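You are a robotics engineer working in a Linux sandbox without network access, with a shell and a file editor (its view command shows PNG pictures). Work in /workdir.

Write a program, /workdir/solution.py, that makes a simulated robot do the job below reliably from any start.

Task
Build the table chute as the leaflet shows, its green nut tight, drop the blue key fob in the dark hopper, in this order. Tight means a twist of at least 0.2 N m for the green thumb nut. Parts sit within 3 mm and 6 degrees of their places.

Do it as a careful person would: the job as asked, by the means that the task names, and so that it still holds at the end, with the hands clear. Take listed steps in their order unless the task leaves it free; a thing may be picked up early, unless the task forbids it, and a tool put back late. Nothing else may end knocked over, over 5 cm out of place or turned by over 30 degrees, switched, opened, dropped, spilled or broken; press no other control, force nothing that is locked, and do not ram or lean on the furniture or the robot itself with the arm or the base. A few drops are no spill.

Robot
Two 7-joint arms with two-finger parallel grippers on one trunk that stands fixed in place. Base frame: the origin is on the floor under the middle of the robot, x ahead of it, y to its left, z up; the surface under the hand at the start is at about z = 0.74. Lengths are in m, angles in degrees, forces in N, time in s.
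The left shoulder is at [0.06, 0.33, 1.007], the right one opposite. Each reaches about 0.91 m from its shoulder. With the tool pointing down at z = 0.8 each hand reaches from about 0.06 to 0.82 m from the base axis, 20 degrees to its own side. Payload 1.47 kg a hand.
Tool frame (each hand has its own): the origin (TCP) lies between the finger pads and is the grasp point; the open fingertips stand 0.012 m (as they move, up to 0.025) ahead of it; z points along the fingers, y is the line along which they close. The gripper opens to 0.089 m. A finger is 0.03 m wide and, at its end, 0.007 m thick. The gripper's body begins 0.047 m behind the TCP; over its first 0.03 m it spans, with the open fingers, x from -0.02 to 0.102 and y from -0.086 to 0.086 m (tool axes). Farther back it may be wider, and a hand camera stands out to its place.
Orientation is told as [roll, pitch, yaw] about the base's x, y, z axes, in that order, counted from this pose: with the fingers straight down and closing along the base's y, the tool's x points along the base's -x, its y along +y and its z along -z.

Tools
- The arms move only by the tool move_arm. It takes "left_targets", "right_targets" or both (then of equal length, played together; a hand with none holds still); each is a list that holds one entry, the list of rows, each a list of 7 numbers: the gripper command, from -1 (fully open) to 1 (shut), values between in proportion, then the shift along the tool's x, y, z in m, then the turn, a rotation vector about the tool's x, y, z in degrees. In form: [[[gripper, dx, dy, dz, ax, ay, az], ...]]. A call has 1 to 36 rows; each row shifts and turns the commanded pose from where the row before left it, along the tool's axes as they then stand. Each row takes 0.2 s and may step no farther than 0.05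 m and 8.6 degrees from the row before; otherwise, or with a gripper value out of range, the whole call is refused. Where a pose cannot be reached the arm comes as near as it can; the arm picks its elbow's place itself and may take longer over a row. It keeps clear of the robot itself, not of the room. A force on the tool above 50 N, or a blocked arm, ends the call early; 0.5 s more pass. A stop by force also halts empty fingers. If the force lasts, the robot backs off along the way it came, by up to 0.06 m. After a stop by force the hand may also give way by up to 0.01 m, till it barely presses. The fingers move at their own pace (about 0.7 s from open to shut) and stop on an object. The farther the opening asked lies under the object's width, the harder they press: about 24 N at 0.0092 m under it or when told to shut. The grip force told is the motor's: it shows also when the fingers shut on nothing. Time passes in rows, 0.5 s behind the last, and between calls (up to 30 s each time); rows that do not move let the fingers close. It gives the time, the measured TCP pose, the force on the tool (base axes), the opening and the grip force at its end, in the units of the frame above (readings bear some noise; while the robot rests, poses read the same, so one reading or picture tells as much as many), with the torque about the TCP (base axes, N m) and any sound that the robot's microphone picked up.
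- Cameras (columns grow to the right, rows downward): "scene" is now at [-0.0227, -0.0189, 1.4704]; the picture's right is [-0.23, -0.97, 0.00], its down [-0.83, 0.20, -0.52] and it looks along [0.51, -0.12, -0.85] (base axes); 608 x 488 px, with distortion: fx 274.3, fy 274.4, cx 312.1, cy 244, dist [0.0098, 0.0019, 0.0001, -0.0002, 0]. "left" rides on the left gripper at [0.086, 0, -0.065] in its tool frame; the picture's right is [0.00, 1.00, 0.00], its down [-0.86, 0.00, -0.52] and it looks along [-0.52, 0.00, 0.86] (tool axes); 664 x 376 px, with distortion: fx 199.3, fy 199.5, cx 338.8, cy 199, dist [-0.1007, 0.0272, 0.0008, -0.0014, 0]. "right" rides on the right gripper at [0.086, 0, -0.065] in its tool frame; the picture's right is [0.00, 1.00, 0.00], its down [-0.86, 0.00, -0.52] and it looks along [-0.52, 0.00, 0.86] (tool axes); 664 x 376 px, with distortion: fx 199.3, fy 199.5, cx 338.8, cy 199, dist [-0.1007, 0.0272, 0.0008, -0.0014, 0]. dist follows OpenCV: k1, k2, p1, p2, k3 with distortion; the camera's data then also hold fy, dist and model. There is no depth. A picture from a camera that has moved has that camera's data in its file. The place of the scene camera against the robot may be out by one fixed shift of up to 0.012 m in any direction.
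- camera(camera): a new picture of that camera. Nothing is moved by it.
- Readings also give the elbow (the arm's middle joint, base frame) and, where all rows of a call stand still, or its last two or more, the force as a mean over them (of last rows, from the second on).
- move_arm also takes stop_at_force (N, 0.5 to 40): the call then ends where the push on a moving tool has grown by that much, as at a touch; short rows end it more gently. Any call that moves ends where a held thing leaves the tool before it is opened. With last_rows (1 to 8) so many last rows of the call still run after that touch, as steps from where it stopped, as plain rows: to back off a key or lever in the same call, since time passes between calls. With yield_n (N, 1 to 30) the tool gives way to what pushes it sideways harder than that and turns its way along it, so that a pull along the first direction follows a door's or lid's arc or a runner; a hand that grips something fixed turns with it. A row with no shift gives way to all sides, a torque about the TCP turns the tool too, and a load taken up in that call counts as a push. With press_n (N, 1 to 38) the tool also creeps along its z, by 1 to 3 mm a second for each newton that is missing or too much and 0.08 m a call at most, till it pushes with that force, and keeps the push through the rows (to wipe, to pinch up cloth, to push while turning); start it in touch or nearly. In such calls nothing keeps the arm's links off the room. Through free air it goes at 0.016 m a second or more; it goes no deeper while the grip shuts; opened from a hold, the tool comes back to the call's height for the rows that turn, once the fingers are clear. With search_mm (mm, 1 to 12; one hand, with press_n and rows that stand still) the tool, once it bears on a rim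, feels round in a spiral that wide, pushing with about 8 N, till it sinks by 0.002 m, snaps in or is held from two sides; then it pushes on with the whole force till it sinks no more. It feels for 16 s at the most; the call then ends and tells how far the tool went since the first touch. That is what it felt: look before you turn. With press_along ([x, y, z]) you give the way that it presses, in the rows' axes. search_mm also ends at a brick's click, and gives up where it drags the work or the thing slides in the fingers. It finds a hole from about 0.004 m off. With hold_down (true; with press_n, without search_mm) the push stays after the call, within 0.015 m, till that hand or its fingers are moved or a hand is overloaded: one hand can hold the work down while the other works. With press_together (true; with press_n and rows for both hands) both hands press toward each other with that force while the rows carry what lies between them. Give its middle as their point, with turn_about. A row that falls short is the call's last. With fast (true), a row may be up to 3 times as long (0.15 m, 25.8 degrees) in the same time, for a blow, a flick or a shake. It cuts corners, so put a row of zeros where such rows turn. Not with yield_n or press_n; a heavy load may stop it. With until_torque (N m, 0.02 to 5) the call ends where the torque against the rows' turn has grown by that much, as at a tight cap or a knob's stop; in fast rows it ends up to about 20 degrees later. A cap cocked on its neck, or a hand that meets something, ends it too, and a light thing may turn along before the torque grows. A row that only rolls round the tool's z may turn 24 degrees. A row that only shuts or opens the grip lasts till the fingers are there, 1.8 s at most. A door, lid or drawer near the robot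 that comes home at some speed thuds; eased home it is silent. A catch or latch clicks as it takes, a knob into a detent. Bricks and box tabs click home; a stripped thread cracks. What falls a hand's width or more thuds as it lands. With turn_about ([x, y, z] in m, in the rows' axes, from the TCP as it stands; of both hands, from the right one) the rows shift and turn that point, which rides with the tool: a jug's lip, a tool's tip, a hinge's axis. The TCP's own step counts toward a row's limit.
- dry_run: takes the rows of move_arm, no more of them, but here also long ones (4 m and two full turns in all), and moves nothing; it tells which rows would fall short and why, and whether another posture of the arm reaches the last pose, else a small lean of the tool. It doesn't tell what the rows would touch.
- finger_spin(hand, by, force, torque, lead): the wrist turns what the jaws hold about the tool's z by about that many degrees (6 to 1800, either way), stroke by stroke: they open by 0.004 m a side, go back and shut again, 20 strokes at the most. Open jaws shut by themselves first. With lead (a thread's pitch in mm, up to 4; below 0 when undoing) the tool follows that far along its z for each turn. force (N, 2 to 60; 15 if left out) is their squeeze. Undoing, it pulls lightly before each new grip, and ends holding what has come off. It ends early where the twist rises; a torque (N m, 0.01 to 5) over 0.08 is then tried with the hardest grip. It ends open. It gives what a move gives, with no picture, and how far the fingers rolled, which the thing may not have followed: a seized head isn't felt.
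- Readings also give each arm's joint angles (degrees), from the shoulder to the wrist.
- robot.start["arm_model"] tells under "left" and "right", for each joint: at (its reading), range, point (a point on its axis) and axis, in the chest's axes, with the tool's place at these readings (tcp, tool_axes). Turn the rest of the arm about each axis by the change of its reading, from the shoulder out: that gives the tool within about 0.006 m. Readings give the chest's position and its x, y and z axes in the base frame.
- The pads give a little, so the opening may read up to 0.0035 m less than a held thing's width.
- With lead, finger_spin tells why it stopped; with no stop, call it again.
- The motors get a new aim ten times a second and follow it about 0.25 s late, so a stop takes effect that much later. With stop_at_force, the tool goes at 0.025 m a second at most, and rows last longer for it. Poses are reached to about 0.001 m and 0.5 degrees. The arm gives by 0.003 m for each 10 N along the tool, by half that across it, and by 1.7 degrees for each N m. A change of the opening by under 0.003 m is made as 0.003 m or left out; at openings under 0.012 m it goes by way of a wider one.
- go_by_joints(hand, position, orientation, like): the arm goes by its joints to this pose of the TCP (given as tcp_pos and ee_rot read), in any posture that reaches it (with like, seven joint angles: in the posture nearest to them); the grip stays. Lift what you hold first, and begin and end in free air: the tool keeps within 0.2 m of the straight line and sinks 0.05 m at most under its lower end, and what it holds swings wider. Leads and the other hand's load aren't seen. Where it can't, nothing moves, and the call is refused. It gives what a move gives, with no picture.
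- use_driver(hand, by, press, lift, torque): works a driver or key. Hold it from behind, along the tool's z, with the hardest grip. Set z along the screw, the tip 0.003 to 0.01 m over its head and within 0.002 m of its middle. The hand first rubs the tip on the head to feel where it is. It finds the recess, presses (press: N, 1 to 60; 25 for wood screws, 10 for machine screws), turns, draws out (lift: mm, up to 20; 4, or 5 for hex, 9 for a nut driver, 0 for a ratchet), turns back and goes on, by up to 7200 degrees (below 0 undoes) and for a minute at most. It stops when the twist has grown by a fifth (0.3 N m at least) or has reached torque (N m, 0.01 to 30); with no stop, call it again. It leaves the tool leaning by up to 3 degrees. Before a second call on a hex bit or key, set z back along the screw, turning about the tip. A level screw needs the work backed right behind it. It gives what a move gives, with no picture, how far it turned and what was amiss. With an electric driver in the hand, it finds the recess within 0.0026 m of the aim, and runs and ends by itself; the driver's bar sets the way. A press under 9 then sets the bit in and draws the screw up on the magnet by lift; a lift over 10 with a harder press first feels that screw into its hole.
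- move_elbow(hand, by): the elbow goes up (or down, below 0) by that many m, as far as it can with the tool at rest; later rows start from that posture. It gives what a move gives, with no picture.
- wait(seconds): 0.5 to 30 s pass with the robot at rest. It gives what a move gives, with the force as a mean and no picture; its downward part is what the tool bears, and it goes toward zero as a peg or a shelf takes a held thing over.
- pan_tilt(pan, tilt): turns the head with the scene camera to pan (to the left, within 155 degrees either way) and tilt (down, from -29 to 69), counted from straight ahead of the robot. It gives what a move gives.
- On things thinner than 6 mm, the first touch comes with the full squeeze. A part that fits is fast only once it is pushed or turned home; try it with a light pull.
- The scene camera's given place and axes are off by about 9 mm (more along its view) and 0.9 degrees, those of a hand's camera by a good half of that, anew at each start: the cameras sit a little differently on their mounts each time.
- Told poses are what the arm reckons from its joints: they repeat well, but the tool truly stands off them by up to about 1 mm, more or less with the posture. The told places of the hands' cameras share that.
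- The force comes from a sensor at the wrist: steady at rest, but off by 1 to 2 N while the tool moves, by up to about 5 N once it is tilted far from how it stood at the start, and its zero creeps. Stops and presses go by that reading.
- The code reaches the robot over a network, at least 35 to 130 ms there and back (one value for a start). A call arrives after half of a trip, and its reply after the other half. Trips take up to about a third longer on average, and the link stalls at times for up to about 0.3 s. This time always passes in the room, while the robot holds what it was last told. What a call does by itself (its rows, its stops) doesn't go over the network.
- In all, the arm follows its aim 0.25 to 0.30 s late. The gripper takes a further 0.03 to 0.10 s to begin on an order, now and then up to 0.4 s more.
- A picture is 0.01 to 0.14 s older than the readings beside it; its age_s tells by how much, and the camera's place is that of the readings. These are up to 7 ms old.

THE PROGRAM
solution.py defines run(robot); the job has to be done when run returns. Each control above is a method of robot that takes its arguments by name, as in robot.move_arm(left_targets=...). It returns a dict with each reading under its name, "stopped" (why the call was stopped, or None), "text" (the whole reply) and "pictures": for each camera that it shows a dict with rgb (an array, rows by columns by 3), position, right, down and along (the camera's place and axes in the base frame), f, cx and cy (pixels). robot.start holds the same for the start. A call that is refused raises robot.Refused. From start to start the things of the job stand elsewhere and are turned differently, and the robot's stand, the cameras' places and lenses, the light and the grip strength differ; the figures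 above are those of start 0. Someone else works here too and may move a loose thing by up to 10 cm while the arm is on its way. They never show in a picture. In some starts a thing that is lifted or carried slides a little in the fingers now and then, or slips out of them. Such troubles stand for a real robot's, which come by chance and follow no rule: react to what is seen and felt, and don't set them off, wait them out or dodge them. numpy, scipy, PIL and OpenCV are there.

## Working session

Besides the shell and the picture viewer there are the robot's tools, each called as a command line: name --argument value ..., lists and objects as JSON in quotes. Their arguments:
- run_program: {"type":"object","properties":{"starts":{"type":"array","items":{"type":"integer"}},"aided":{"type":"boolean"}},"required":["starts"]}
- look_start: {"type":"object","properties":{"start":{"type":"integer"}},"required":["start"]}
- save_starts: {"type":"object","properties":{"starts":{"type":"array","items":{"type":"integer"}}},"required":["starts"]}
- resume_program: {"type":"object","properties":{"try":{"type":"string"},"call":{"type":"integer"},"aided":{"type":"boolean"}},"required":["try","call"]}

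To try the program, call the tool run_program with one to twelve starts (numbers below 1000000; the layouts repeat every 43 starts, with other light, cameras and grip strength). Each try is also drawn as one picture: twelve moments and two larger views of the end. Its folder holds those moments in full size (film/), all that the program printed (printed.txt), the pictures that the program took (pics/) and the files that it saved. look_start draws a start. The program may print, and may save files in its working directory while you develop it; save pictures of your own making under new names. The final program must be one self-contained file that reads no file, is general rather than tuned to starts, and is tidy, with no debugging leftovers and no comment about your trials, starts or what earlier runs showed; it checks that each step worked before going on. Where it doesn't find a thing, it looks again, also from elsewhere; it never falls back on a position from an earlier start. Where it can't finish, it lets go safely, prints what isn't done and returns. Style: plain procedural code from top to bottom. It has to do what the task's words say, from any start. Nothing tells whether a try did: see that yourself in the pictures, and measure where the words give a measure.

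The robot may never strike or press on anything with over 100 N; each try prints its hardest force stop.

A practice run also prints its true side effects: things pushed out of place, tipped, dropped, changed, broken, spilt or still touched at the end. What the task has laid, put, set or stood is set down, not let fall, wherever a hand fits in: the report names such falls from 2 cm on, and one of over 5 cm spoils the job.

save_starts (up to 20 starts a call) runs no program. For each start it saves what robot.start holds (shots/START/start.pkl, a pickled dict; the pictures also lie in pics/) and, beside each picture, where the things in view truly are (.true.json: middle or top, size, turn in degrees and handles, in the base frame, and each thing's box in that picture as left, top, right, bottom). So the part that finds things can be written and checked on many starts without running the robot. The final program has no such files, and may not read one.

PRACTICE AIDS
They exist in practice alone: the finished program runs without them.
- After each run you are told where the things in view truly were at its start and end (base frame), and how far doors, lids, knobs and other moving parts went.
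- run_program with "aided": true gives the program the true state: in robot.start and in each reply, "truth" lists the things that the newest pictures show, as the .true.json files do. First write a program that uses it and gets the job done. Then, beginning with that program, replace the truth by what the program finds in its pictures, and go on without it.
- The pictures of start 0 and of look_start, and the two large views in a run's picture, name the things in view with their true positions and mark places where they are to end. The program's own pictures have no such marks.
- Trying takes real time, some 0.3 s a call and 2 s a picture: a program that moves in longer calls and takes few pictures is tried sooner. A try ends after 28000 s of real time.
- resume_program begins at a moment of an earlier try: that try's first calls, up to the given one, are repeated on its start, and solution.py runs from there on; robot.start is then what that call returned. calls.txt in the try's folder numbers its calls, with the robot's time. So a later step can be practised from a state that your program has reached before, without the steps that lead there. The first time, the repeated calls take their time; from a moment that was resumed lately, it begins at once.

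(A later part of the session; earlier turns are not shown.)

View /workdir/view/a.png

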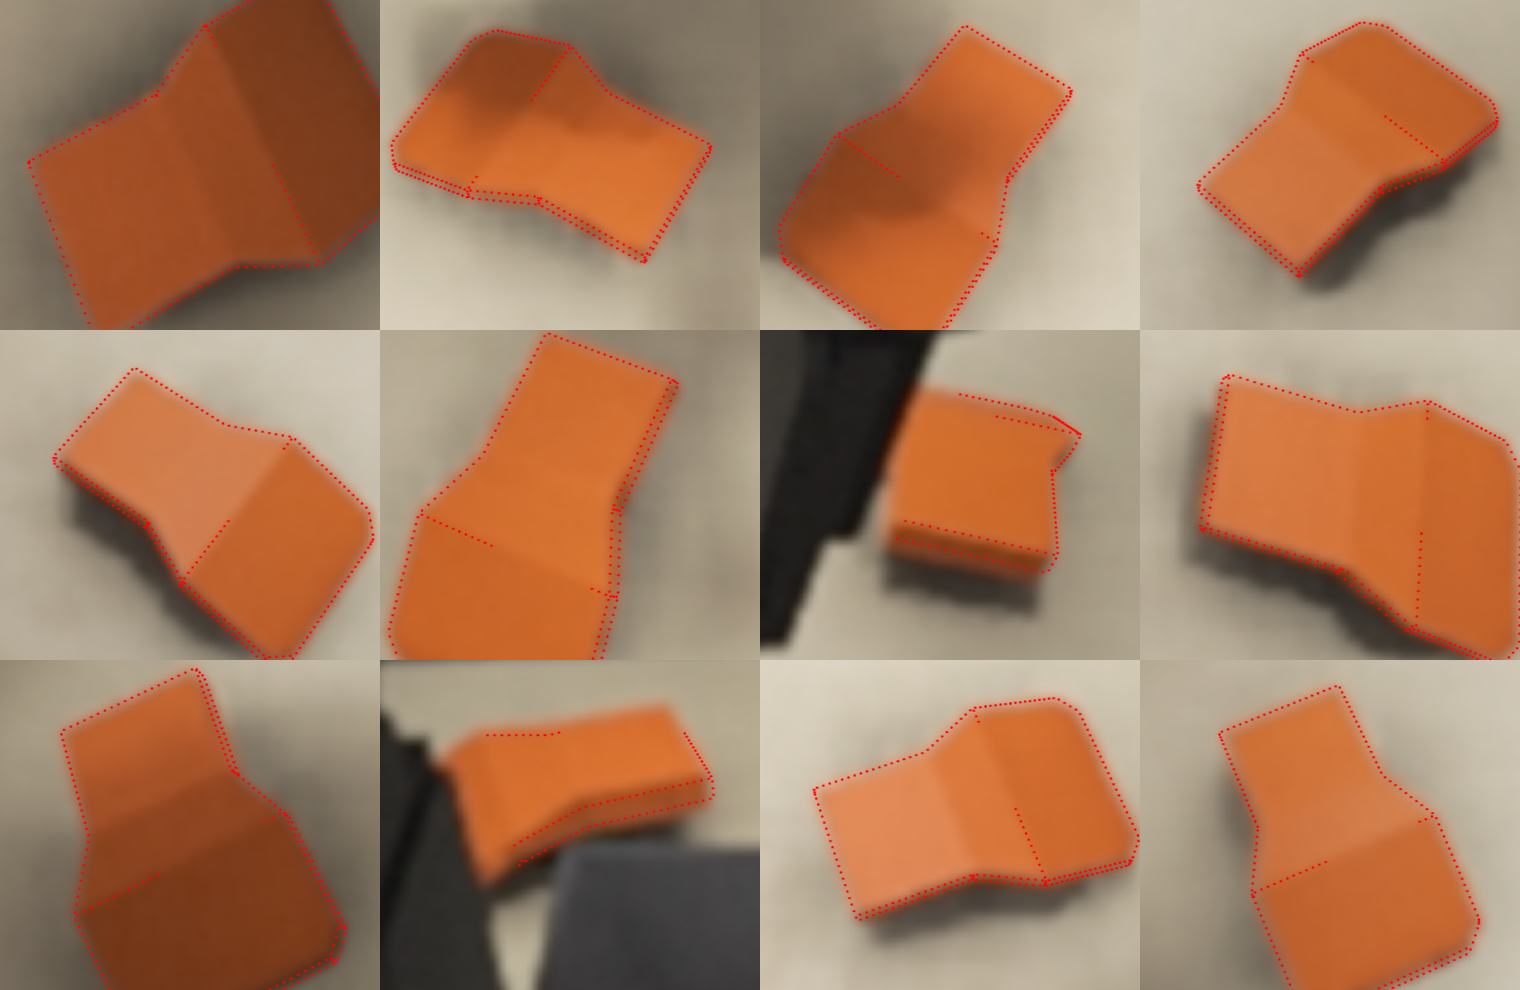

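```bash
cd /workdir; wc -l src/*.py; cat src/a_head.py src/g_find.py
```

```text
    75 src/a_head.py
   115 src/b_solid.py
    92 src/c_arm.py
   182 src/d_models.py
   231 src/e_vision.py
    94 src/f_motion.py
   311 src/g_find.py
   471 src/h_plan.py
   153 src/i_route.py
   385 src/j_work.py
  2109 total
"""Builds the table chute from its leaflet, tightens its nut and drops the key fob in its hopper.

Every thing is a small solid model. The hand cameras fit these models to the edges in their
pictures, a planner picks grips that the arms reach without touching anything else, and each
part is felt home and then looked at before the next one is fetched.
"""
import cv2
import numpy as np
from scipy.optimize import linprog
from scipy.spatial import ConvexHull
from scipy.spatial.transform import Rotation

MM = 0.001
UP = np.array([0.0, 0.0, 1.0])
FINGERS_DOWN = np.diag([-1.0, 1.0, -1.0])
HANDS = ("left", "right")


# ---------------------------------------------------------------- poses (4 x 4 matrices)

def pose_of(place=(0, 0, 0), axes=None):
    pose = np.eye(4)
    pose[:3, 3] = place
    if axes is not None:
        pose[:3, :3] = axes
    return pose


def shift(x=0.0, y=0.0, z=0.0):
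    return pose_of((x, y, z))


def turn(axis, degrees):
    c, s = np.cos(np.radians(degrees)), np.sin(np.radians(degrees))
    i, j = {"x": (1, 2), "y": (2, 0), "z": (0, 1)}[axis]
    pose = np.eye(4)
    pose[i, i], pose[i, j], pose[j, i], pose[j, j] = c, -s, s, c
    return pose


def inverse(pose):
    return pose_of(-pose[:3, :3].T @ pose[:3, 3], pose[:3, :3].T)


def carry(pose, points):
    return points @ pose[:3, :3].T + pose[:3, 3]


def raised(pose, height):
    return shift(z=height) @ pose


def from_step(step):
    """The pose for a shift (m) followed by a rotation vector (rad)."""
    return pose_of(step[:3], cv2.Rodrigues(np.array(step[3:6], float))[0])


def to_step(pose):
    return np.r_[pose[:3, 3], Rotation.from_matrix(pose[:3, :3]).as_rotvec()]


def apart(a, b):
    """Distance (m) and angle (degrees) between two poses."""
    step = to_step(inverse(a) @ b)
    return np.linalg.norm(step[:3]), np.degrees(np.linalg.norm(step[3:]))


def heading(pose):
    return np.degrees(np.arctan2(pose[1, 0], pose[0, 0]))


def unit(vectors):
    return vectors / np.maximum(np.linalg.norm(vectors, axis=-1, keepdims=True), 1e-12)


# ---------------------------------------------------------------- finding the things

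TABLE_Z = 0.74
TABLE = (-0.26, 0.38, -0.50, 0.72)      # where things may lie, counted from the plate
SEEN, SURE, CERTAIN = 0.42, 0.55, 0.75  # the support from which on a thing counts as seen, and surely so from afar or close by
FLOORS = {"plate": PLATE_TOP, "pillar board": BOARD_TOP, "print board": BOARD_TOP, "dish": 3.0}
LEAN_DOUBT = {"guard": 0.02, "dish": 0.02, "sign": 0.15, "fob": 0.15}     # the support that a free tilt has to gain
COLOURS = {"full pillar board": "grey", "full print board": "grey", "guard": "orange", "nut": "green", "sign": "green",
           "fob": "blue", "hopper": "dark", "low section": "dark", "medium section": "dark", "high section": "dark"}


def calibrate(views, names, reaches, with_pads=True):
    """Fits the cameras' mounts and the places of some standing things to all the views together.

    The hands' own open fingers, which stand close to the lenses, tell a shifted camera from a turned one.
    """
    size = 12 + 6 * len(names)
    stiffness, drift = np.zeros((size, size)), np.zeros(size)
    for k in range(0, size, 6):
        stiffness[k:k + 6, k:k + 6] = stiffness_of((6, 6, 6), (0.5, 0.5, 0.5)) if k < 12 else STANDING
    drift[:12] = np.concatenate([to_step(MOUNTS[hand]) for hand in HANDS])
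    for reach in reaches:
        parts = []
        for view in views:
            found = [edge_equations(view, MODELS[name], PLACES[name], reach, blockers_for(name)) for name in names]
            if with_pads and view["width"] > OPEN - 0.6:
                found.append(edge_equations(view, OPEN_PADS, view["tool"], reach + 1, in_hand=True))
            for k, (offsets, weights, thing, camera) in enumerate(found):
                slopes, first = np.zeros((len(offsets), size + 6)), 6 * HANDS.index(view["hand"])
                slopes[:, first:first + 6], slopes[:, 12 + 6 * k:18 + 6 * k] = camera, thing
                parts.append((offsets, weights, slopes[:, :size]))
        step = robust_step(*(np.concatenate(column) for column in zip(*parts)), stiffness, drift, reach)
        drift += step
        for k, hand in enumerate(HANDS):
            MOUNTS[hand] = MOUNTS[hand] @ from_step(step[6 * k:6 * k + 6])
        for k, name in enumerate(names):
            PLACES[name] = nudged(MODELS[name], PLACES[name], step[12 + 6 * k:18 + 6 * k])


def find_plate(views):
    tiles = [shift(x, y, TABLE_Z) @ turn("z", yaw) for x in np.arange(0.3, 0.8, 0.12)
             for y in np.arange(-0.6, 0.3, 0.12) for yaw in (-5, 0, 5)]
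    model = MODELS["plate"]
    best = sweep(model, tiles, views, 0.06, 0.008, blur=2.0)[0][1]
    best = sweep(model, [best @ turn("z", yaw) for yaw in range(-4, 5, 2)], views, 0.012, 0.003, blur=2.0)[0][1]
    PLACES["plate"] = fit(model, best, views, STANDING, reaches=(6, 4, 3))


def unexplained(view, colour):
    """The view with all that the known things explain masked out, for a search by colour or (None) by edges."""
    clear = view["clear"].copy()
    for name, pose in PLACES.items():
        model = MODELS[name]
        if not colour:
            for x, y in visible_edges(view, model, pose)[1]:
                cv2.circle(clear, (int(x + 0.5), int(y + 0.5)), 2, 0, -1)
        for piece in np.split(model["corners"], model["cuts"]):
            if name != "dish" and (name not in FLOORS or colour == "grey" or piece[:, 2].min() > 0):
                piece = carry(inverse(eye_of(view)) @ pose, piece)
                rim = (piece + np.linspace(0, 1, 7)[:, None, None, None] * (piece[:, None] - piece)).reshape(-1, 3)
                if np.sum(rim[:, 2] > 0.03) > 2:
                    cv2.fillConvexPoly(clear, cv2.convexHull(project(view, rim[rim[:, 2] > 0.03]).astype(np.int32)), 0)
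    return clear


def table_grid(stride, near):
    """Points that cover the table, and which of them lie close enough to where a thing was."""
    grid = np.mgrid[TABLE[0]:TABLE[1]:stride, TABLE[2]:TABLE[3]:stride, 0:1]
    floor = carry(PLACES["plate"], grid.reshape(3, -1).T)
    wanted = np.full(len(floor), True) if near is None else np.linalg.norm(floor[:, :2] - near[:2], axis=1) < 0.15 + stride
    return floor, grid.shape[1:3], wanted


def coloured_spots(views, colour, size, height, near):
    """The likeliest places for a blob of this colour and size, as (x, y)."""
    floor, shape, wanted = table_grid(0.004, near)
    total, weight = np.zeros(len(floor)), 0.3
    for view in views:
        clear = unexplained(view, colour)
        nearness = np.minimum(1, (0.5 / np.linalg.norm(floor - eye_of(view)[:3, 3], axis=1)) ** 3)
        for share in (0.3, 0.7):
            pixels = pixels_of(view, floor + share * height * UP)
            counts = nearness * look_up(clear, pixels)
            total, weight = total + counts * look_up(colour_map(view, colour), pixels), weight + counts
    votes = (total / weight).reshape(shape)
    votes = np.subtract(*(cv2.GaussianBlur(votes, (0, 0), share * size / 0.004) for share in (0.3, 0.7)))
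    votes[[0, -1]], votes[:, [0, -1]] = 1, 1
    peaks = np.flatnonzero(((votes >= cv2.dilate(votes, np.ones((7, 7)))) & (votes > 0.02) & (votes < 1)).ravel() & wanted)
    peaks = peaks[np.argsort(-votes.ravel()[peaks])][:6]
    return floor[[peak for peak in peaks if votes.flat[peak] > 0.3 * votes.flat[peaks[0]]], :2]


def nearest_views(views, point, count=5):
    """The views that show a point from closest."""
    round_it = point + box(-1, 1, -1, 1, -1, 1) * 0.015
    showing = [view for view in views if look_up(view["clear"], pixels_of(view, round_it)).sum() > 1]
    return sorted(showing, key=lambda view: np.linalg.norm(eye_of(view)[:3, 3] - point))[:count]


def ground_under(spot):
    """The point under a spot on which a thing would rest: on the table, the plate, a board or in the dish."""
    heights = [TABLE_Z]
    for name, top in FLOORS.items():
        if name in PLACES:
            x, y, _ = carry(inverse(PLACES[name]), np.r_[spot[:2], TABLE_Z])
            if depth_in(BODIES[name], np.array([[x, y, MM]]))[0] < 0:
                heights.append(PLACES[name][2, 3] + top * MM)
    return np.r_[spot[:2], max(heights)]


def set_at(name, pose, ground):
    """A pose on level ground, moved to bring the thing's middle over this point of the ground."""
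    return shift(*(ground[:2] - middle_of(name, pose)[:2]), ground[2]) @ pose


def middle_of(name, pose=None):
    return carry(PLACES[name] if pose is None else pose, MODELS[name]["middle"])


def overlaps(model, pose, others, depth):
    return any(depth_in(other, carry(inverse(other_pose) @ pose, model["points"])).min() < -depth
               for other, other_pose in others)


def clearances(name, pose):
    """How high each edge sample of a thing lies over the table or over the low things under it."""
    points, heights = carry(pose, MODELS[name]["points"]), TABLE_Z + np.arange(1, 25) * MM
    columns = (points[:, None] * (1, 1, 0) + heights[:, None] * UP).reshape(-1, 3)
    inside = np.zeros(len(columns), bool)
    for other, place in PLACES.items():
        body, local = BODIES[other], carry(inverse(place), columns)
        close = (np.abs(local - body["middle"]) < body["half"]).all(axis=1) & (other != name)
        inside[close] |= depth_in(body, local[close]) < -0.9 * MM
    gaps = points[:, 2] - np.where(inside.reshape(len(points), -1), heights + MM, TABLE_Z).max(axis=1)
    return np.maximum(gaps, np.percentile(gaps, 1.5))


def rested(name, pose):
    """The pose nearby in which a thing lies lowest on what is under it."""
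    x, y, _ = (carry(pose, MODELS[name]["points"]) - middle_of(name, pose)).T
    step = linprog((1, 0, 0), -np.c_[np.ones(len(x)), y, -x], clearances(name, pose),
                   bounds=[(None, None), (-0.5, 0.5), (-0.5, 0.5)]).x
    return nudged(MODELS[name], pose, np.r_[0, 0, step, 0])


def colour_shares(name, pose, views, blockers=(), in_hand=False):
    """For each view that has the pose in sight, how much of it shows the thing's colour; [1] unless that is a bright one."""
    if COLOURS.get(name) not in ("green", "blue", "orange"):
        return [1.0]
    outlines = [(view, visible_edges(view, MODELS[name], pose, blockers, in_hand)[1]) for view in views]
    return [look_up(colour_map(view, COLOURS[name]), 0.7 * pixels + 0.3 * pixels.mean(axis=0)).mean()
            for view, pixels in outlines if len(pixels) > 5] or [0.0]


def doubt_about(name, pose, views):
    """What speaks against a pose besides its edges: that it is sunk in something, or lacks the thing's bright colour."""
    return min(2 * np.mean(clearances(name, pose) < -2.5 * MM), 0.2) + max(0.5 - max(colour_shares(name, pose, views)), 0)


def settle(name, pose, views, reaches=(5, 3, 2, 2), may_lean=False):
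    """Fits a thing at its present height and tilt, and propped up or freely if it may lean; gives (support, pose)."""
    model, blockers = MODELS[name], blockers_for(name)
    views = nearest_views(views, middle_of(name, pose))
    if not views:
        return 0.0, pose
    pose = fit(model, pose, views, ROUND if is_round(name, pose) else STANDING, blockers, reaches)
    options = [(0, pose)]
    if may_lean and clearances(name, pose).min() < -2 * MM:
        for _ in range(2):
            pose = fit(model, rested(name, pose), views, STANDING, blockers, reaches)
        options.append((0, pose))
    if may_lean or name in ("guard", "dish"):
        options.append((LEAN_DOUBT.get(name, 0.07), fit(model, pose, views, LOOSE, blockers, reaches[:2] + reaches)))
    return max(((support(model, pose, views, blockers) - doubt - (may_lean and doubt_about(name, pose, views)), pose)
                for doubt, pose in options), key=lambda entry: entry[0])


def is_round(name, pose):
    return name in ("nut", "dish") and abs(pose[2, 2]) > 0.99


def is_free(name, pose):
    return name == "dish" or not overlaps(MODELS[name], pose, blockers_for(name, "leaflet"), 0.005)


def likely_spots(name, views, stance, near):
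    """The points of the ground where the thing may be in this stance, by its colour or by its edges, likeliest first."""
    model = MODELS[name]
    size = np.ptp(carry(stance, model["corners"]), axis=0)
    if name in COLOURS:
        return [ground_under(spot) for spot in coloured_spots(views, COLOURS[name], size[:2].mean(), size[2], near)]
    turned = [turn("z", yaw) @ stance for yaw in range(0, 1 if name == "dish" else 90 if size[2] > size[0] else 180, 15)]
    floor, _, wanted = table_grid(0.08, near)
    bare = [dict(view, maps={1.2: edge_field(view, 1.2) * unexplained(view, None)[..., None]}) for view in views]
    tiles = [sweep(model, [set_at(name, pose, ground) for pose in turned], nearest_views(bare, ground),
                   0.04, 0.004, blur=1.2, samples=60)[0] for ground in map(ground_under, floor[wanted] + (0.04, 0.04, 0))]
    return [ground_under(middle_of(name, pose)) for _, pose in sorted(tiles, key=lambda entry: -entry[0])[:10]]


def sightings(name, views, stance, near):
    """Places where the thing may be in this stance, as (support, pose)."""
    model, coloured = MODELS[name], name in COLOURS
    size = np.ptp(carry(stance, model["corners"]), axis=0)
    yaws = range(0, 360, 6 if size.max() > 0.17 else 10) if coloured else range(0, 90 if size[2] > size[0] else 180, 10)
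    turned = [turn("z", yaw) @ stance for yaw in ([0] if is_round(name, stance) else yaws)]
    span, found = max(0.35 * size[:2].max(), 0.009) if coloured else 0.008, []
    for ground in likely_spots(name, views, stance, near):
        rough = sweep(model, [set_at(name, pose, ground) for pose in turned], nearest_views(views, ground),
                      span, max(span / 9, 0.002), blockers_for(name), 1.5 if coloured else 1.0)
        found += [(*settle(name, pose, views, may_lean=near is not None), pose) for _, pose in rough[:2]]
    found = [entry for entry in found if is_free(name, entry[1])]
    if found and coloured and name != "nut":
        pose = max(found, key=lambda entry: entry[0])[2]
        middle = pose[:3, 3] if name == "hopper" else middle_of(name, pose)
        found += [settle(name, shift(*middle) @ turn("z", yaw) @ shift(*-middle) @ pose, views, may_lean=near is not None)
                  for yaw in (90, 180, 270)]
    return [entry[:2] for entry in found]


def leaning_sightings(name, views, near):
    """Places where the thing may lean on something, as (support, pose)."""
    model, found = MODELS[name], []
    turned = [turn("z", yaw) @ stance for stance in leanings_of(name) for yaw in range(0, 360, 15)]
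    for ground in likely_spots(name, views, STANCES[name][1], near)[:2]:
        close, span = nearest_views(views, ground, 4), max(0.35 * model["radius"], 0.012)
        rough = sweep(model, [set_at(name, pose, ground) for pose in turned], close, span, span / 5, blur=2.0, samples=60)
        for _, pose in rough[:30 if close else 0]:
            pose = fit(model, pose, close, LOOSE, blockers_for(name), (7, 5, 4, 3, 2, 2))
            found.append((support(model, pose, close, blockers_for(name)) - 0.07 - doubt_about(name, pose, close), pose))
    return [entry for entry in found if is_free(name, entry[1])]


def right_way_up(pose, views):
    """The sign's pose, turned over if its white lettering lies in its lower half."""
    middle, balance = MODELS["sign"]["middle"], 0
    face = np.mgrid[-20:21:4, 0:1, -11:12].reshape(3, -1).T * MM
    for view in nearest_views(views, carry(pose, middle)):
        side = np.sign(carry(inverse(pose), eye_of(view)[:3, 3])[1]) * MODELS["sign"]["half"][1]
        balance += look_up(view["image"], pixels_of(view, carry(pose, middle + face + (0, side, 0))))[:, 0] @ face[:, 2]
    return pose if balance > 0 else pose @ turned_over("sign")


def find(name, views, near=None, guesses=()):
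    """Looks for a thing at the guessed poses, then in one stance after the other; notes its place if it is there.

    Near is given with close views of that place, and there the thing may also lean. The nut looks the same
    from both ends, so it keeps the end up that it had in the first guess.
    """
    PLACES.pop(name, None)
    rivals = [other for other in PILLAR_UNDER if name in PILLAR_UNDER and other != name and other not in PLACES]
    guessed = [settle(name, pose, views, may_lean=near is not None) for pose in guesses]
    best, place = max([(SEEN, None)] + guessed, key=lambda entry: entry[0])
    for k, stance in enumerate(STANCES[name] + [None] * (near is not None)):
        if best > (SURE if near is None else CERTAIN) and (name != "guard" or k == 0):
            break
        found = leaning_sightings(name, views, near) if stance is None else sightings(name, views, stance, near)
        for backing, pose in sorted(found, key=lambda entry: -entry[0]):
            if backing > best and all(settle(other, pose, views)[0] < backing for other in rivals):
                best, place = backing, pose
    if place is None:
        return False
    if name in PILLAR_HEIGHT and abs(place[2, 2]) < 0.9:
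        along = [settle(name, place @ shift(z=z * MM), views, may_lean=near is not None) for z in range(-24, 25, 6)]
        place = max([(best, place)] + along, key=lambda entry: entry[0])[1]
    if name == "nut" and place[:3, 2] @ (guesses[0][:3, 2] if guesses else UP) < 0:
        place = place @ turned_over(name)
    PLACES[name] = right_way_up(place, views) if name == "sign" and place[2, 2] < 0.9 else place
    return True


def follow(name, views, least=SEEN):
    """Fits a known thing anew; tells whether it is still about there."""
    backing, pose = settle(name, PLACES[name], views)
    if backing > least:
        PLACES[name] = pose
    return backing > least


def find_board(board, views):
    """Finds a board by its outline with its racks full."""
    known = {name: PLACES.pop(name) for name in (board, *RACKED[board]) if name in PLACES}
    found = find("full " + board, views)
    PLACES.update(known)
    if found:
        PLACES[board] = PLACES.pop("full " + board)
    return found


def find_leaflet(views):
    tiles = [PLACES["plate"] @ shift(0.3, y) @ turn("z", yaw) for y in (-0.16, 0, 0.16) for yaw in range(-21, 22, 3)]
    best = sweep(MODELS["leaflet"], tiles, views, 0.08, 0.008, blur=2.0)[0][1]
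    PLACES["leaflet"] = fit(MODELS["leaflet"], best, views, STANDING, reaches=(6, 4, 3, 2))


def find_the_rest(views):
    """Notes the places of the things that are still missing, and refines all places and the cameras' mounts."""
    for board, racked in RACKED.items():
        if board not in PLACES and find_board(board, views):
            for name, x in racked.items():
                backing, pose = settle(name, PLACES[board] @ shift(x * MM, 0, BOARD_TOP * MM), views, (2,))
                if backing > 0.35:
                    PLACES[name] = pose
    for name in ("guard", "nut", "hopper", "high section", "medium section", "low section", "dish", "sign", "fob",
                 "tall pillar", "medium pillar", "short pillar"):
        if name not in PLACES:
            find(name, views)
    calibrate(views, [name for name in PLACES if name not in ("dish", "guard", "leaflet")], (3, 2, 2))
    for name in {"dish", "guard"} & set(PLACES):
        follow(name, views)
```

```bash
cd /workdir; cat src/j_work.py
```

```text
# ---------------------------------------------------------------- keeping track of things

def find_again(name, views, near=None):
    """Looks for a thing where it last was, in its rack and then on the table."""
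    guesses = [PLACES[name]] if name in PLACES else []
    for board, racked in RACKED.items():
        if name in racked and (board in PLACES and follow(board, views) or find_board(board, views)):
            guesses.append(PLACES[board] @ shift(racked[name] * MM, 0, BOARD_TOP * MM))
    return find(name, views, near, guesses)


def search_near(robot, name, spot):
    """Looks from four sides of a spot for a thing, and for the loose things round it that are off their places."""
    views = look_round(robot, nearest_hand(spot), spot, 0.96, 0.07)
    moved = {other: PLACES.pop(other) for other in loose_near(name, [spot]) if other != "dish" and not follow(other, views)}
    found = find_again(name, views, spot)
    for other, place in moved.items():
        if not find(other, views, middle_of(other, place)):
            PLACES[other] = place
    return found


def search_for(robot, name):
    """Looks for a thing where it last was, then over the whole table, lower each time, and close to what shows there."""
    if name in PLACES and search_near(robot, name, middle_of(name)):
        return True
    for plan in SURVEYS:
        views = survey(robot, *plan)
        spots = [middle_of(name)] if find_again(name, views) else likely_spots(name, views, STANCES[name][1], None)[:2]
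        if any(search_near(robot, name, spot) for spot in spots):
            return True
    return False


def fit_in_hand(pose, views, stiffness, reaches):
    """Fits the held thing to views from its hand's camera; gives (support, pose), the pose in the tool's frame."""
    name, fingers = HELD["name"], hand_model(views[0]["width"], True)
    riding = [dict(view, told=inverse(view["tool"]) @ view["told"]) for view in views]
    pose = fit(MODELS[name], pose, riding, stiffness, [(fingers, np.eye(4))], reaches, True)
    share = colour_shares(name, views[0]["tool"] @ pose, views[:1], [(fingers, views[0]["tool"])], True)[0]
    return support(MODELS[name], pose, riding, [(fingers, np.eye(4))], True) - 0.5 * (1 - share), pose


def has_slid(views):
    """Whether the held thing clearly sits otherwise than thought. Its hold is refined if not, and renewed if two views agree."""
    model, gripped, down = MODELS[HELD["name"]], inverse(HELD["hold"]), -views[0]["tool"][2, :3]
    pinch = shift(z=(fingertip(views[0]["width"]) - 10) * MM)
    steady, firm = fit_in_hand(gripped, views, stiffness_of((6, 1, 0.1), (0.03, 0.2, 0.03)), (4, 3, 2, 2))
    sliding = stiffness_of((0.6, 0.3, 1.5), (0.03, 2, 0.03), lever=pinch[:3, 3] - carry(gripped, model["middle"]))
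    results = []
    for drop, angle in np.mgrid[0:0.013:0.004, -8:9:4].reshape(2, -1).T:
        start = shift(*drop * down) @ pinch @ turn("y", angle) @ inverse(pinch) @ gripped
        backing, pose = fit_in_hand(start, views, sliding, (6, 4, 3, 2))
        distance, angle = apart(inverse(gripped) @ pinch, inverse(pose) @ pinch)
        results.append((backing - 10 * max(distance - 0.005, 0) - 0.015 * max(angle - 5, 0), pose))
    backing, slid = max(results, key=lambda entry: entry[0])
    moved = np.linalg.norm(carry(slid, model["corners"]) - carry(firm, model["corners"]), axis=1).max()
    clear = moved > 0.0025 and backing > max(steady + 0.13, 0.3)
    if len(views) > 1 or not clear:
        HELD["hold"] = inverse(slid if clear else between(gripped, firm, 0.4))
    return clear


def plate_offset(view):
    """The shift by which this view sees the plate off its place; it makes up for the arm's and the camera's errors."""
    model, place = MODELS["plate"], PLACES["plate"]
    blockers = blockers_for("plate") + [(MODELS[HELD["name"]], held_pose(view["tool"]))]
    pose = fit(model, place, [view], stiffness_of((1, 1, 0.01), (0.005, 0.005, 0.005)), blockers)
    return pose @ inverse(place)


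def sits_home(name, views):
    """Whether the views show a part in its place."""
    backing, pose = settle(name, PLACES[name], views, (4, 3, 2))
    return (backing > 0.33 and min(colour_shares(name, pose, views, blockers_for(name))) > 0.3
            and np.linalg.norm(middle_of(name, pose) - middle_of(name)) < 0.004 and apart(pose, PLACES[name])[1] < 6)


# ---------------------------------------------------------------- taking

FALLEN = []                         # the things that have slipped out of the fingers


def still_held(robot, move):
    """Whether the fingers, shut anew, stand on the thing. If they don't, it has fallen somewhere under the hand."""
    hand = move["hand"]
    set_grip(robot, hand, 0)
    if abs(width_of(hand) - move["width"]) < min(4, 0.6 * move["width"]):
        return True
    if HELD:
        FALLEN.append(move["name"])
        PLACES[move["name"]] = set_at(move["name"], STANCES[move["name"]][0], ground_under(tool_of(hand)[:3, 3]))
        HELD.clear()
    return False


def let_go(robot, hand, opening, way):
    glide(robot, hand, tool_of(hand))
    set_grip(robot, hand, opening)
    glide(robot, hand, shift(*way) @ AIMS[hand], stop_at_force=8)


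def take(robot, move):
    """Comes to a thing with two looks, grips it and lifts it. Tells "held", "lost" or "again" for a new plan."""
    name, hand, (opening, way) = move["name"], move["hand"], move["coming"]
    planned = PLACES[name]
    tool = planned @ move["hold"]
    if use(robot, hand):
        set_grip(robot, hand, opening)
    if BUSY["hand"] != hand or not travel(robot, hand, shift(*way) @ tool):
        FAILED.append((hand, tool))
        return "again"
    for share, least in ((0.5, SEEN), (0, 0.3)):
        if not follow(name, [look(robot, hand)], least):
            FAILED.append((hand, tool))
            return "lost"
        if np.linalg.norm(middle_of(name) - middle_of(name, planned)) > 0.005 or apart(planned, PLACES[name])[1] > 7:
            return "again"
        tool = PLACES[name] @ move["hold"]
        reached = glide(robot, hand, shift(*way * (share + 0.4)) @ tool, shift(*way * share) @ tool, stop_at_force=5)
        if not reached:
            break
    if not (reached and still_held(robot, move)):
        FAILED.append((hand, tool))
        let_go(robot, hand, opening, way)
        return "lost"
    HELD.update(name=name, hold=move["hold"])
    del PLACES[name]
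    glide(robot, hand, raised(tool, LIFT), stop_at_force=15)
    return "held" if still_held(robot, move) else "lost"


# ---------------------------------------------------------------- putting

def height_over(hand, goal):
    return middle_of(HELD["name"], held_pose(tool_of(hand)))[2] - middle_of(HELD["name"], goal)[2]


def touch_down(robot, hand, goal, depth):
    """Lowers the held thing, slowly from just above the mouth of its seat on, till it touches."""
    tool = goal @ HELD["hold"]
    if glide(robot, hand, raised(tool, depth + 0.006), stop_at_force=4):
        glide(robot, hand, raised(tool, -0.006), pace=0.003, stop_at_force=4)


def tap_round(robot, hand, goal, reach):
    """Sets the held part down on spots ever farther round its aim till it sinks. A loose pillar would go along with a rub."""
    rim = height_over(hand, goal)
    for k in range(1, 25):
        tool = shift(*0.13 * reach * MM * k ** 0.5 * turn("z", 137.5 * k)[:3, 0]) @ goal @ HELD["hold"]
        glide(robot, hand, raised(tool_of(hand), 0.003), raised(tool, rim + 0.003))
        glide(robot, hand, raised(tool, -0.006), pace=0.003, stop_at_force=5)
        if height_over(hand, goal) < rim - 0.004:
            break


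def feel_home(robot, hand, goal, depth, reach):
    """Lowers the held part and feels round for its seat if it stands on the rim; tells whether it is in."""
    touch_down(robot, hand, goal, depth)
    if height_over(hand, goal) > 0.003:
        press_down(robot, hand, 7)
    if HELD["name"] in PILLAR_UNDER and height_over(hand, goal) > depth - 0.005:
        tap_round(robot, hand, goal, reach)
    elif height_over(hand, goal) > 0.003:
        press_down(robot, hand, 12, search_mm=reach)
    if height_over(hand, goal) < depth - 0.005:
        press_down(robot, hand, 14)
    return -0.008 < height_over(hand, goal) < (0.008 if HELD["name"] == "hopper" else depth - 0.005)


def thread_holds(robot, hand):
    """Whether the held nut resists a light pull."""
    start = tool_of(hand)
    holds = not glide(robot, hand, raised(start, 0.005), pace=0.002, stop_at_force=3)
    glide(robot, hand, start, pace=0.002, stop_at_force=4)
    return holds


def start_thread(robot, hand, goal, depth, reach):
    """Sets the nut on the stud's tip and feels round if need be; tells whether the thread has taken it.

    A nut that has fallen may be upside down. Then it slips all the way down the stud, and that is noted in the hold.
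    """
    touch_down(robot, hand, goal, depth)
    height, holds = height_over(hand, goal), thread_holds(robot, hand)
    if not holds and height > THREAD / 2:
        press_down(robot, hand, 8, search_mm=reach)
        height, holds = height_over(hand, goal), thread_holds(robot, hand)
    if not holds and height < THREAD / 2 and "nut" in FALLEN:
        HELD["hold"] = turned_over("nut") @ HELD["hold"]
    return holds


def twist_on(hand, axis):
    """The torque (N m) about an upright axis that works against screwing down."""
    return READING[hand + "_moment"][2] + np.cross(tool_of(hand)[:3, 3] - axis, force_of(hand))[2]


def screw_poses(axis, start, first, last):
    return [screwed(axis, degrees) @ start for degrees in np.linspace(first, last, int(abs(last - first) / 7.9) + 2)[1:]]


def tighten(robot, move):
    """Screws the nut down stroke by stroke, and once it is snug in small steps; tells whether it is home and tight."""
    hand, start, stud = move["hand"], AIMS[move["hand"]], middle_of("nut", move["goal"])
    axis = stud + np.clip(middle_of("nut", held_pose(start)) - stud, -MM, MM)
    lowest = carry(start, hand_model(NUT_OPENING, True)["corners"])[:, 2].min()
    home = raised(start, move["goal"][2, 3] + OVER_ARM - lowest)
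    stroke, turned, snug, twist = max(stroke_from(hand, home), 30), 0, False, 0
    for _ in range(12 * 360 // stroke):
        zero, before, twist = twist_on(hand, axis), twist, 0
        set_grip(robot, hand, 0)
        if snug:
            for degrees in range(3, min(stroke, 45) + 1, 3):
                glide(robot, hand, screwed(axis, degrees) @ start)
                twist = max(twist, twist_on(hand, axis) - zero)
                if twist > 1.4 * TIGHT:
                    break
            if twist > 1.4 * TIGHT or min(before, twist) > 1.05 * TIGHT:
                return turned > 4 * 360
            snug = twist > 0.7 * TIGHT
        else:
            snug = not glide(robot, hand, *screw_poses(axis, start, 0, stroke), until_torque=0.7 * TIGHT)
        degrees = apart(start, tool_of(hand))[1]
        turned += degrees
        set_grip(robot, hand, NUT_OPENING)
        start = raised(home, max(THREAD - PITCH * turned / 360, 0))
        glide(robot, hand, *screw_poses(axis, start, degrees, 0))
        if apart(start, tool_of(hand))[0] > 1.3 * MM:
            AIMS[hand] = tool_of(hand)
            glide(robot, hand, start)
    return twist > TIGHT


def lower(robot, move, view, reach):
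    """Brings the held thing down to its goal from where it hovers; tells whether it is there."""
    name, hand = move["name"], move["hand"]
    if not move["home"]:
        touch_down(robot, hand, move["goal"], 0.004)
        return height_over(hand, move["goal"]) < 0.012
    goal, depth = plate_offset(view) @ move["goal"], seat_of(name)[1]
    if name == "fob":
        glide(robot, hand, raised(goal, depth) @ HELD["hold"], goal @ HELD["hold"], stop_at_force=4)
        return height_over(hand, goal) < depth / 2
    return (start_thread if name == "nut" else feel_home)(robot, hand, goal, depth, reach)


def carry_to_goal(robot, move):
    """Brings the held thing to its goal, or else to a rest on the table; gives the move that ended there, or None."""
    hand, misses, slid = move["hand"], 0, False
    for _ in range(9):
        arrived = travel(robot, hand, hover_over(move) @ HELD["hold"])
        if not still_held(robot, move):
            return None
        if not arrived:
            glide(robot, hand, raised(tool_of(hand), 0.015), stop_at_force=10)
        view = look(robot, hand)
        slid = has_slid([view]) and not slid
        if slid:
            glide(robot, hand, *[pose for pose, _ in ladder(hand, tool_of(hand), joints_of(hand))[1:2]])
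            has_slid([view, look(robot, hand)])
        else:
            if arrived and lower(robot, move, view, 4 + 3 * misses):
                return move
            if arrived:
                glide(robot, hand, raised(tool_of(hand), move["rise"] - height_over(hand, move["goal"])), stop_at_force=15)
            misses += 1
            FAILED.append((hand, move["goal"] @ HELD["hold"]))
        move = goal_for_held(move, misses < 3)
        if move is None:
            break
    return None


def set_down(robot, hand):
    """Lowers whatever the hand still holds onto what lies under it, and lets go."""
    if HELD:
        glide(robot, hand, raised(tool_of(hand), TABLE_Z - tool_of(hand)[2, 3]), stop_at_force=4)
        PLACES[HELD["name"]] = held_pose(tool_of(hand))
        HELD.clear()
        let_go(robot, hand, openings(width_of(hand))[1], STAND_OFF * UP)


def put(robot, move):
    """Seats the held thing or sets it down, lets go and looks at it. Tells "home", "again", "lost" or "stuck"."""
    name, hand = move["name"], move["hand"]
    ended = carry_to_goal(robot, move)
    if ended is None:
        set_down(robot, hand)
        return "lost"
    tight = name != "nut" or not ended["home"] or tighten(robot, ended)
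    PLACES[name] = ended["goal"]
    HELD.clear()
    let_go(robot, hand, *ended["going"])
    if not ended["home"]:
        return "again" if lies_level(name, PLACES[name]) and clearances(name, PLACES[name]).min() < 0.003 else "lost"
    if not tight:
        return "stuck"
    if name == "fob":
        del PLACES[name]
        return "home"
    views = [look(robot, hand)]
    if sits_home(name, views) or sits_home(name, views + look_round(robot, hand, middle_of(name), 0.96, 0.07)):
        return "home"
    return "stuck" if name == "nut" else "lost"


def shove(robot, move):
    """Pushes a thing along the ground with shut fingers. Tells "lost" for a part, which has to be looked at anew, or "again"."""
    name, hand, tool, way = move["name"], move["hand"], move["tool"], move["way"]
    SHOVED.append(name)
    if not use(robot, hand):
        return "again"
    set_grip(robot, hand, 0)
    if not travel(robot, hand, shift(*move["way out"]) @ tool):
        return "again"
    if glide(robot, hand, raised(tool, 0.005), tool, stop_at_force=4):
        glide(robot, hand, shift(*way * (move["slack"] + move["length"])) @ tool, stop_at_force=10)
        PLACES[name] = shift(*way * max((tool_of(hand) - tool)[:3, 3] @ way - move["slack"], 0)) @ PLACES[name]
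    glide(robot, hand, raised(tool, 0.005), shift(*move["way out"]) @ tool, stop_at_force=8)
    if name == "dish":
        follow(name, [look(robot, hand)])
    return "again" if name == "dish" else "lost"


# ---------------------------------------------------------------- the job

def build(robot, name):
    """Brings one part home; tells whether that worked."""
    lost = None if name in PLACES else name
    FAILED.clear()
    for _ in range(14):
        if lost and not search_for(robot, lost) and lost == name:
            return False
        move, lost = next_move(name), None
        if move is None:
            return False
        state = shove(robot, move) if "way" in move else take(robot, move)
        if state == "held":
            state = put(robot, move)
        if state in ("home", "stuck"):
            return state == "home"
        if state == "lost":
            lost = move["name"]
    return False


def take_stock(robot):
    """Finds all things, from afar first and then with close views of the plate, and again while a part is missing."""
    views = [make_view(hand, robot.start["pictures"][hand], tool_of(hand), width_of(hand)) for hand in HANDS]
    find_plate(views)
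    use(robot, "left")
    views += survey(robot, *SURVEYS[0])
    find_plate(views)
    calibrate(views, ["plate"], (6, 6, 5, 4, 3, 2), False)
    calibrate(views, ["plate"], (5, 4, 3, 2))
    find_leaflet(views)
    find_the_rest(views)
    for hand in sorted(HANDS, key=lambda hand: hand != BUSY["hand"]):
        views += look_round(robot, hand, carry(PLACES["plate"], np.array([-0.02, 0.08, 0])), 0.89, 0.03)
    calibrate(views, ["plate"], (3, 2, 2))
    find_the_rest(views)
    for plan in SURVEYS[1:]:
        if any(name not in PLACES for name in ORDER):
            views += survey(robot, *plan)
            find_the_rest(views)


def run(robot):
    note(robot.start)
    for hand in HANDS:
        ARMS[hand], AIMS[hand] = arm_geometry(robot.start, hand), tool_of(hand)
        GRIPS[hand], MOUNTS[hand] = OPEN, np.eye(4)
    try:
        take_stock(robot)
        for name in ORDER:
            if not build(robot, name):
                break
            BUILT.append(name)
    except Exception as error:
        print("Stopped by an error:", repr(error))
        set_down(robot, BUSY["hand"])
    if len(BUILT) < len(ORDER):
        print("Not done:", ", ".join(ORDER[len(BUILT):]))
    park(robot, BUSY["hand"])
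```

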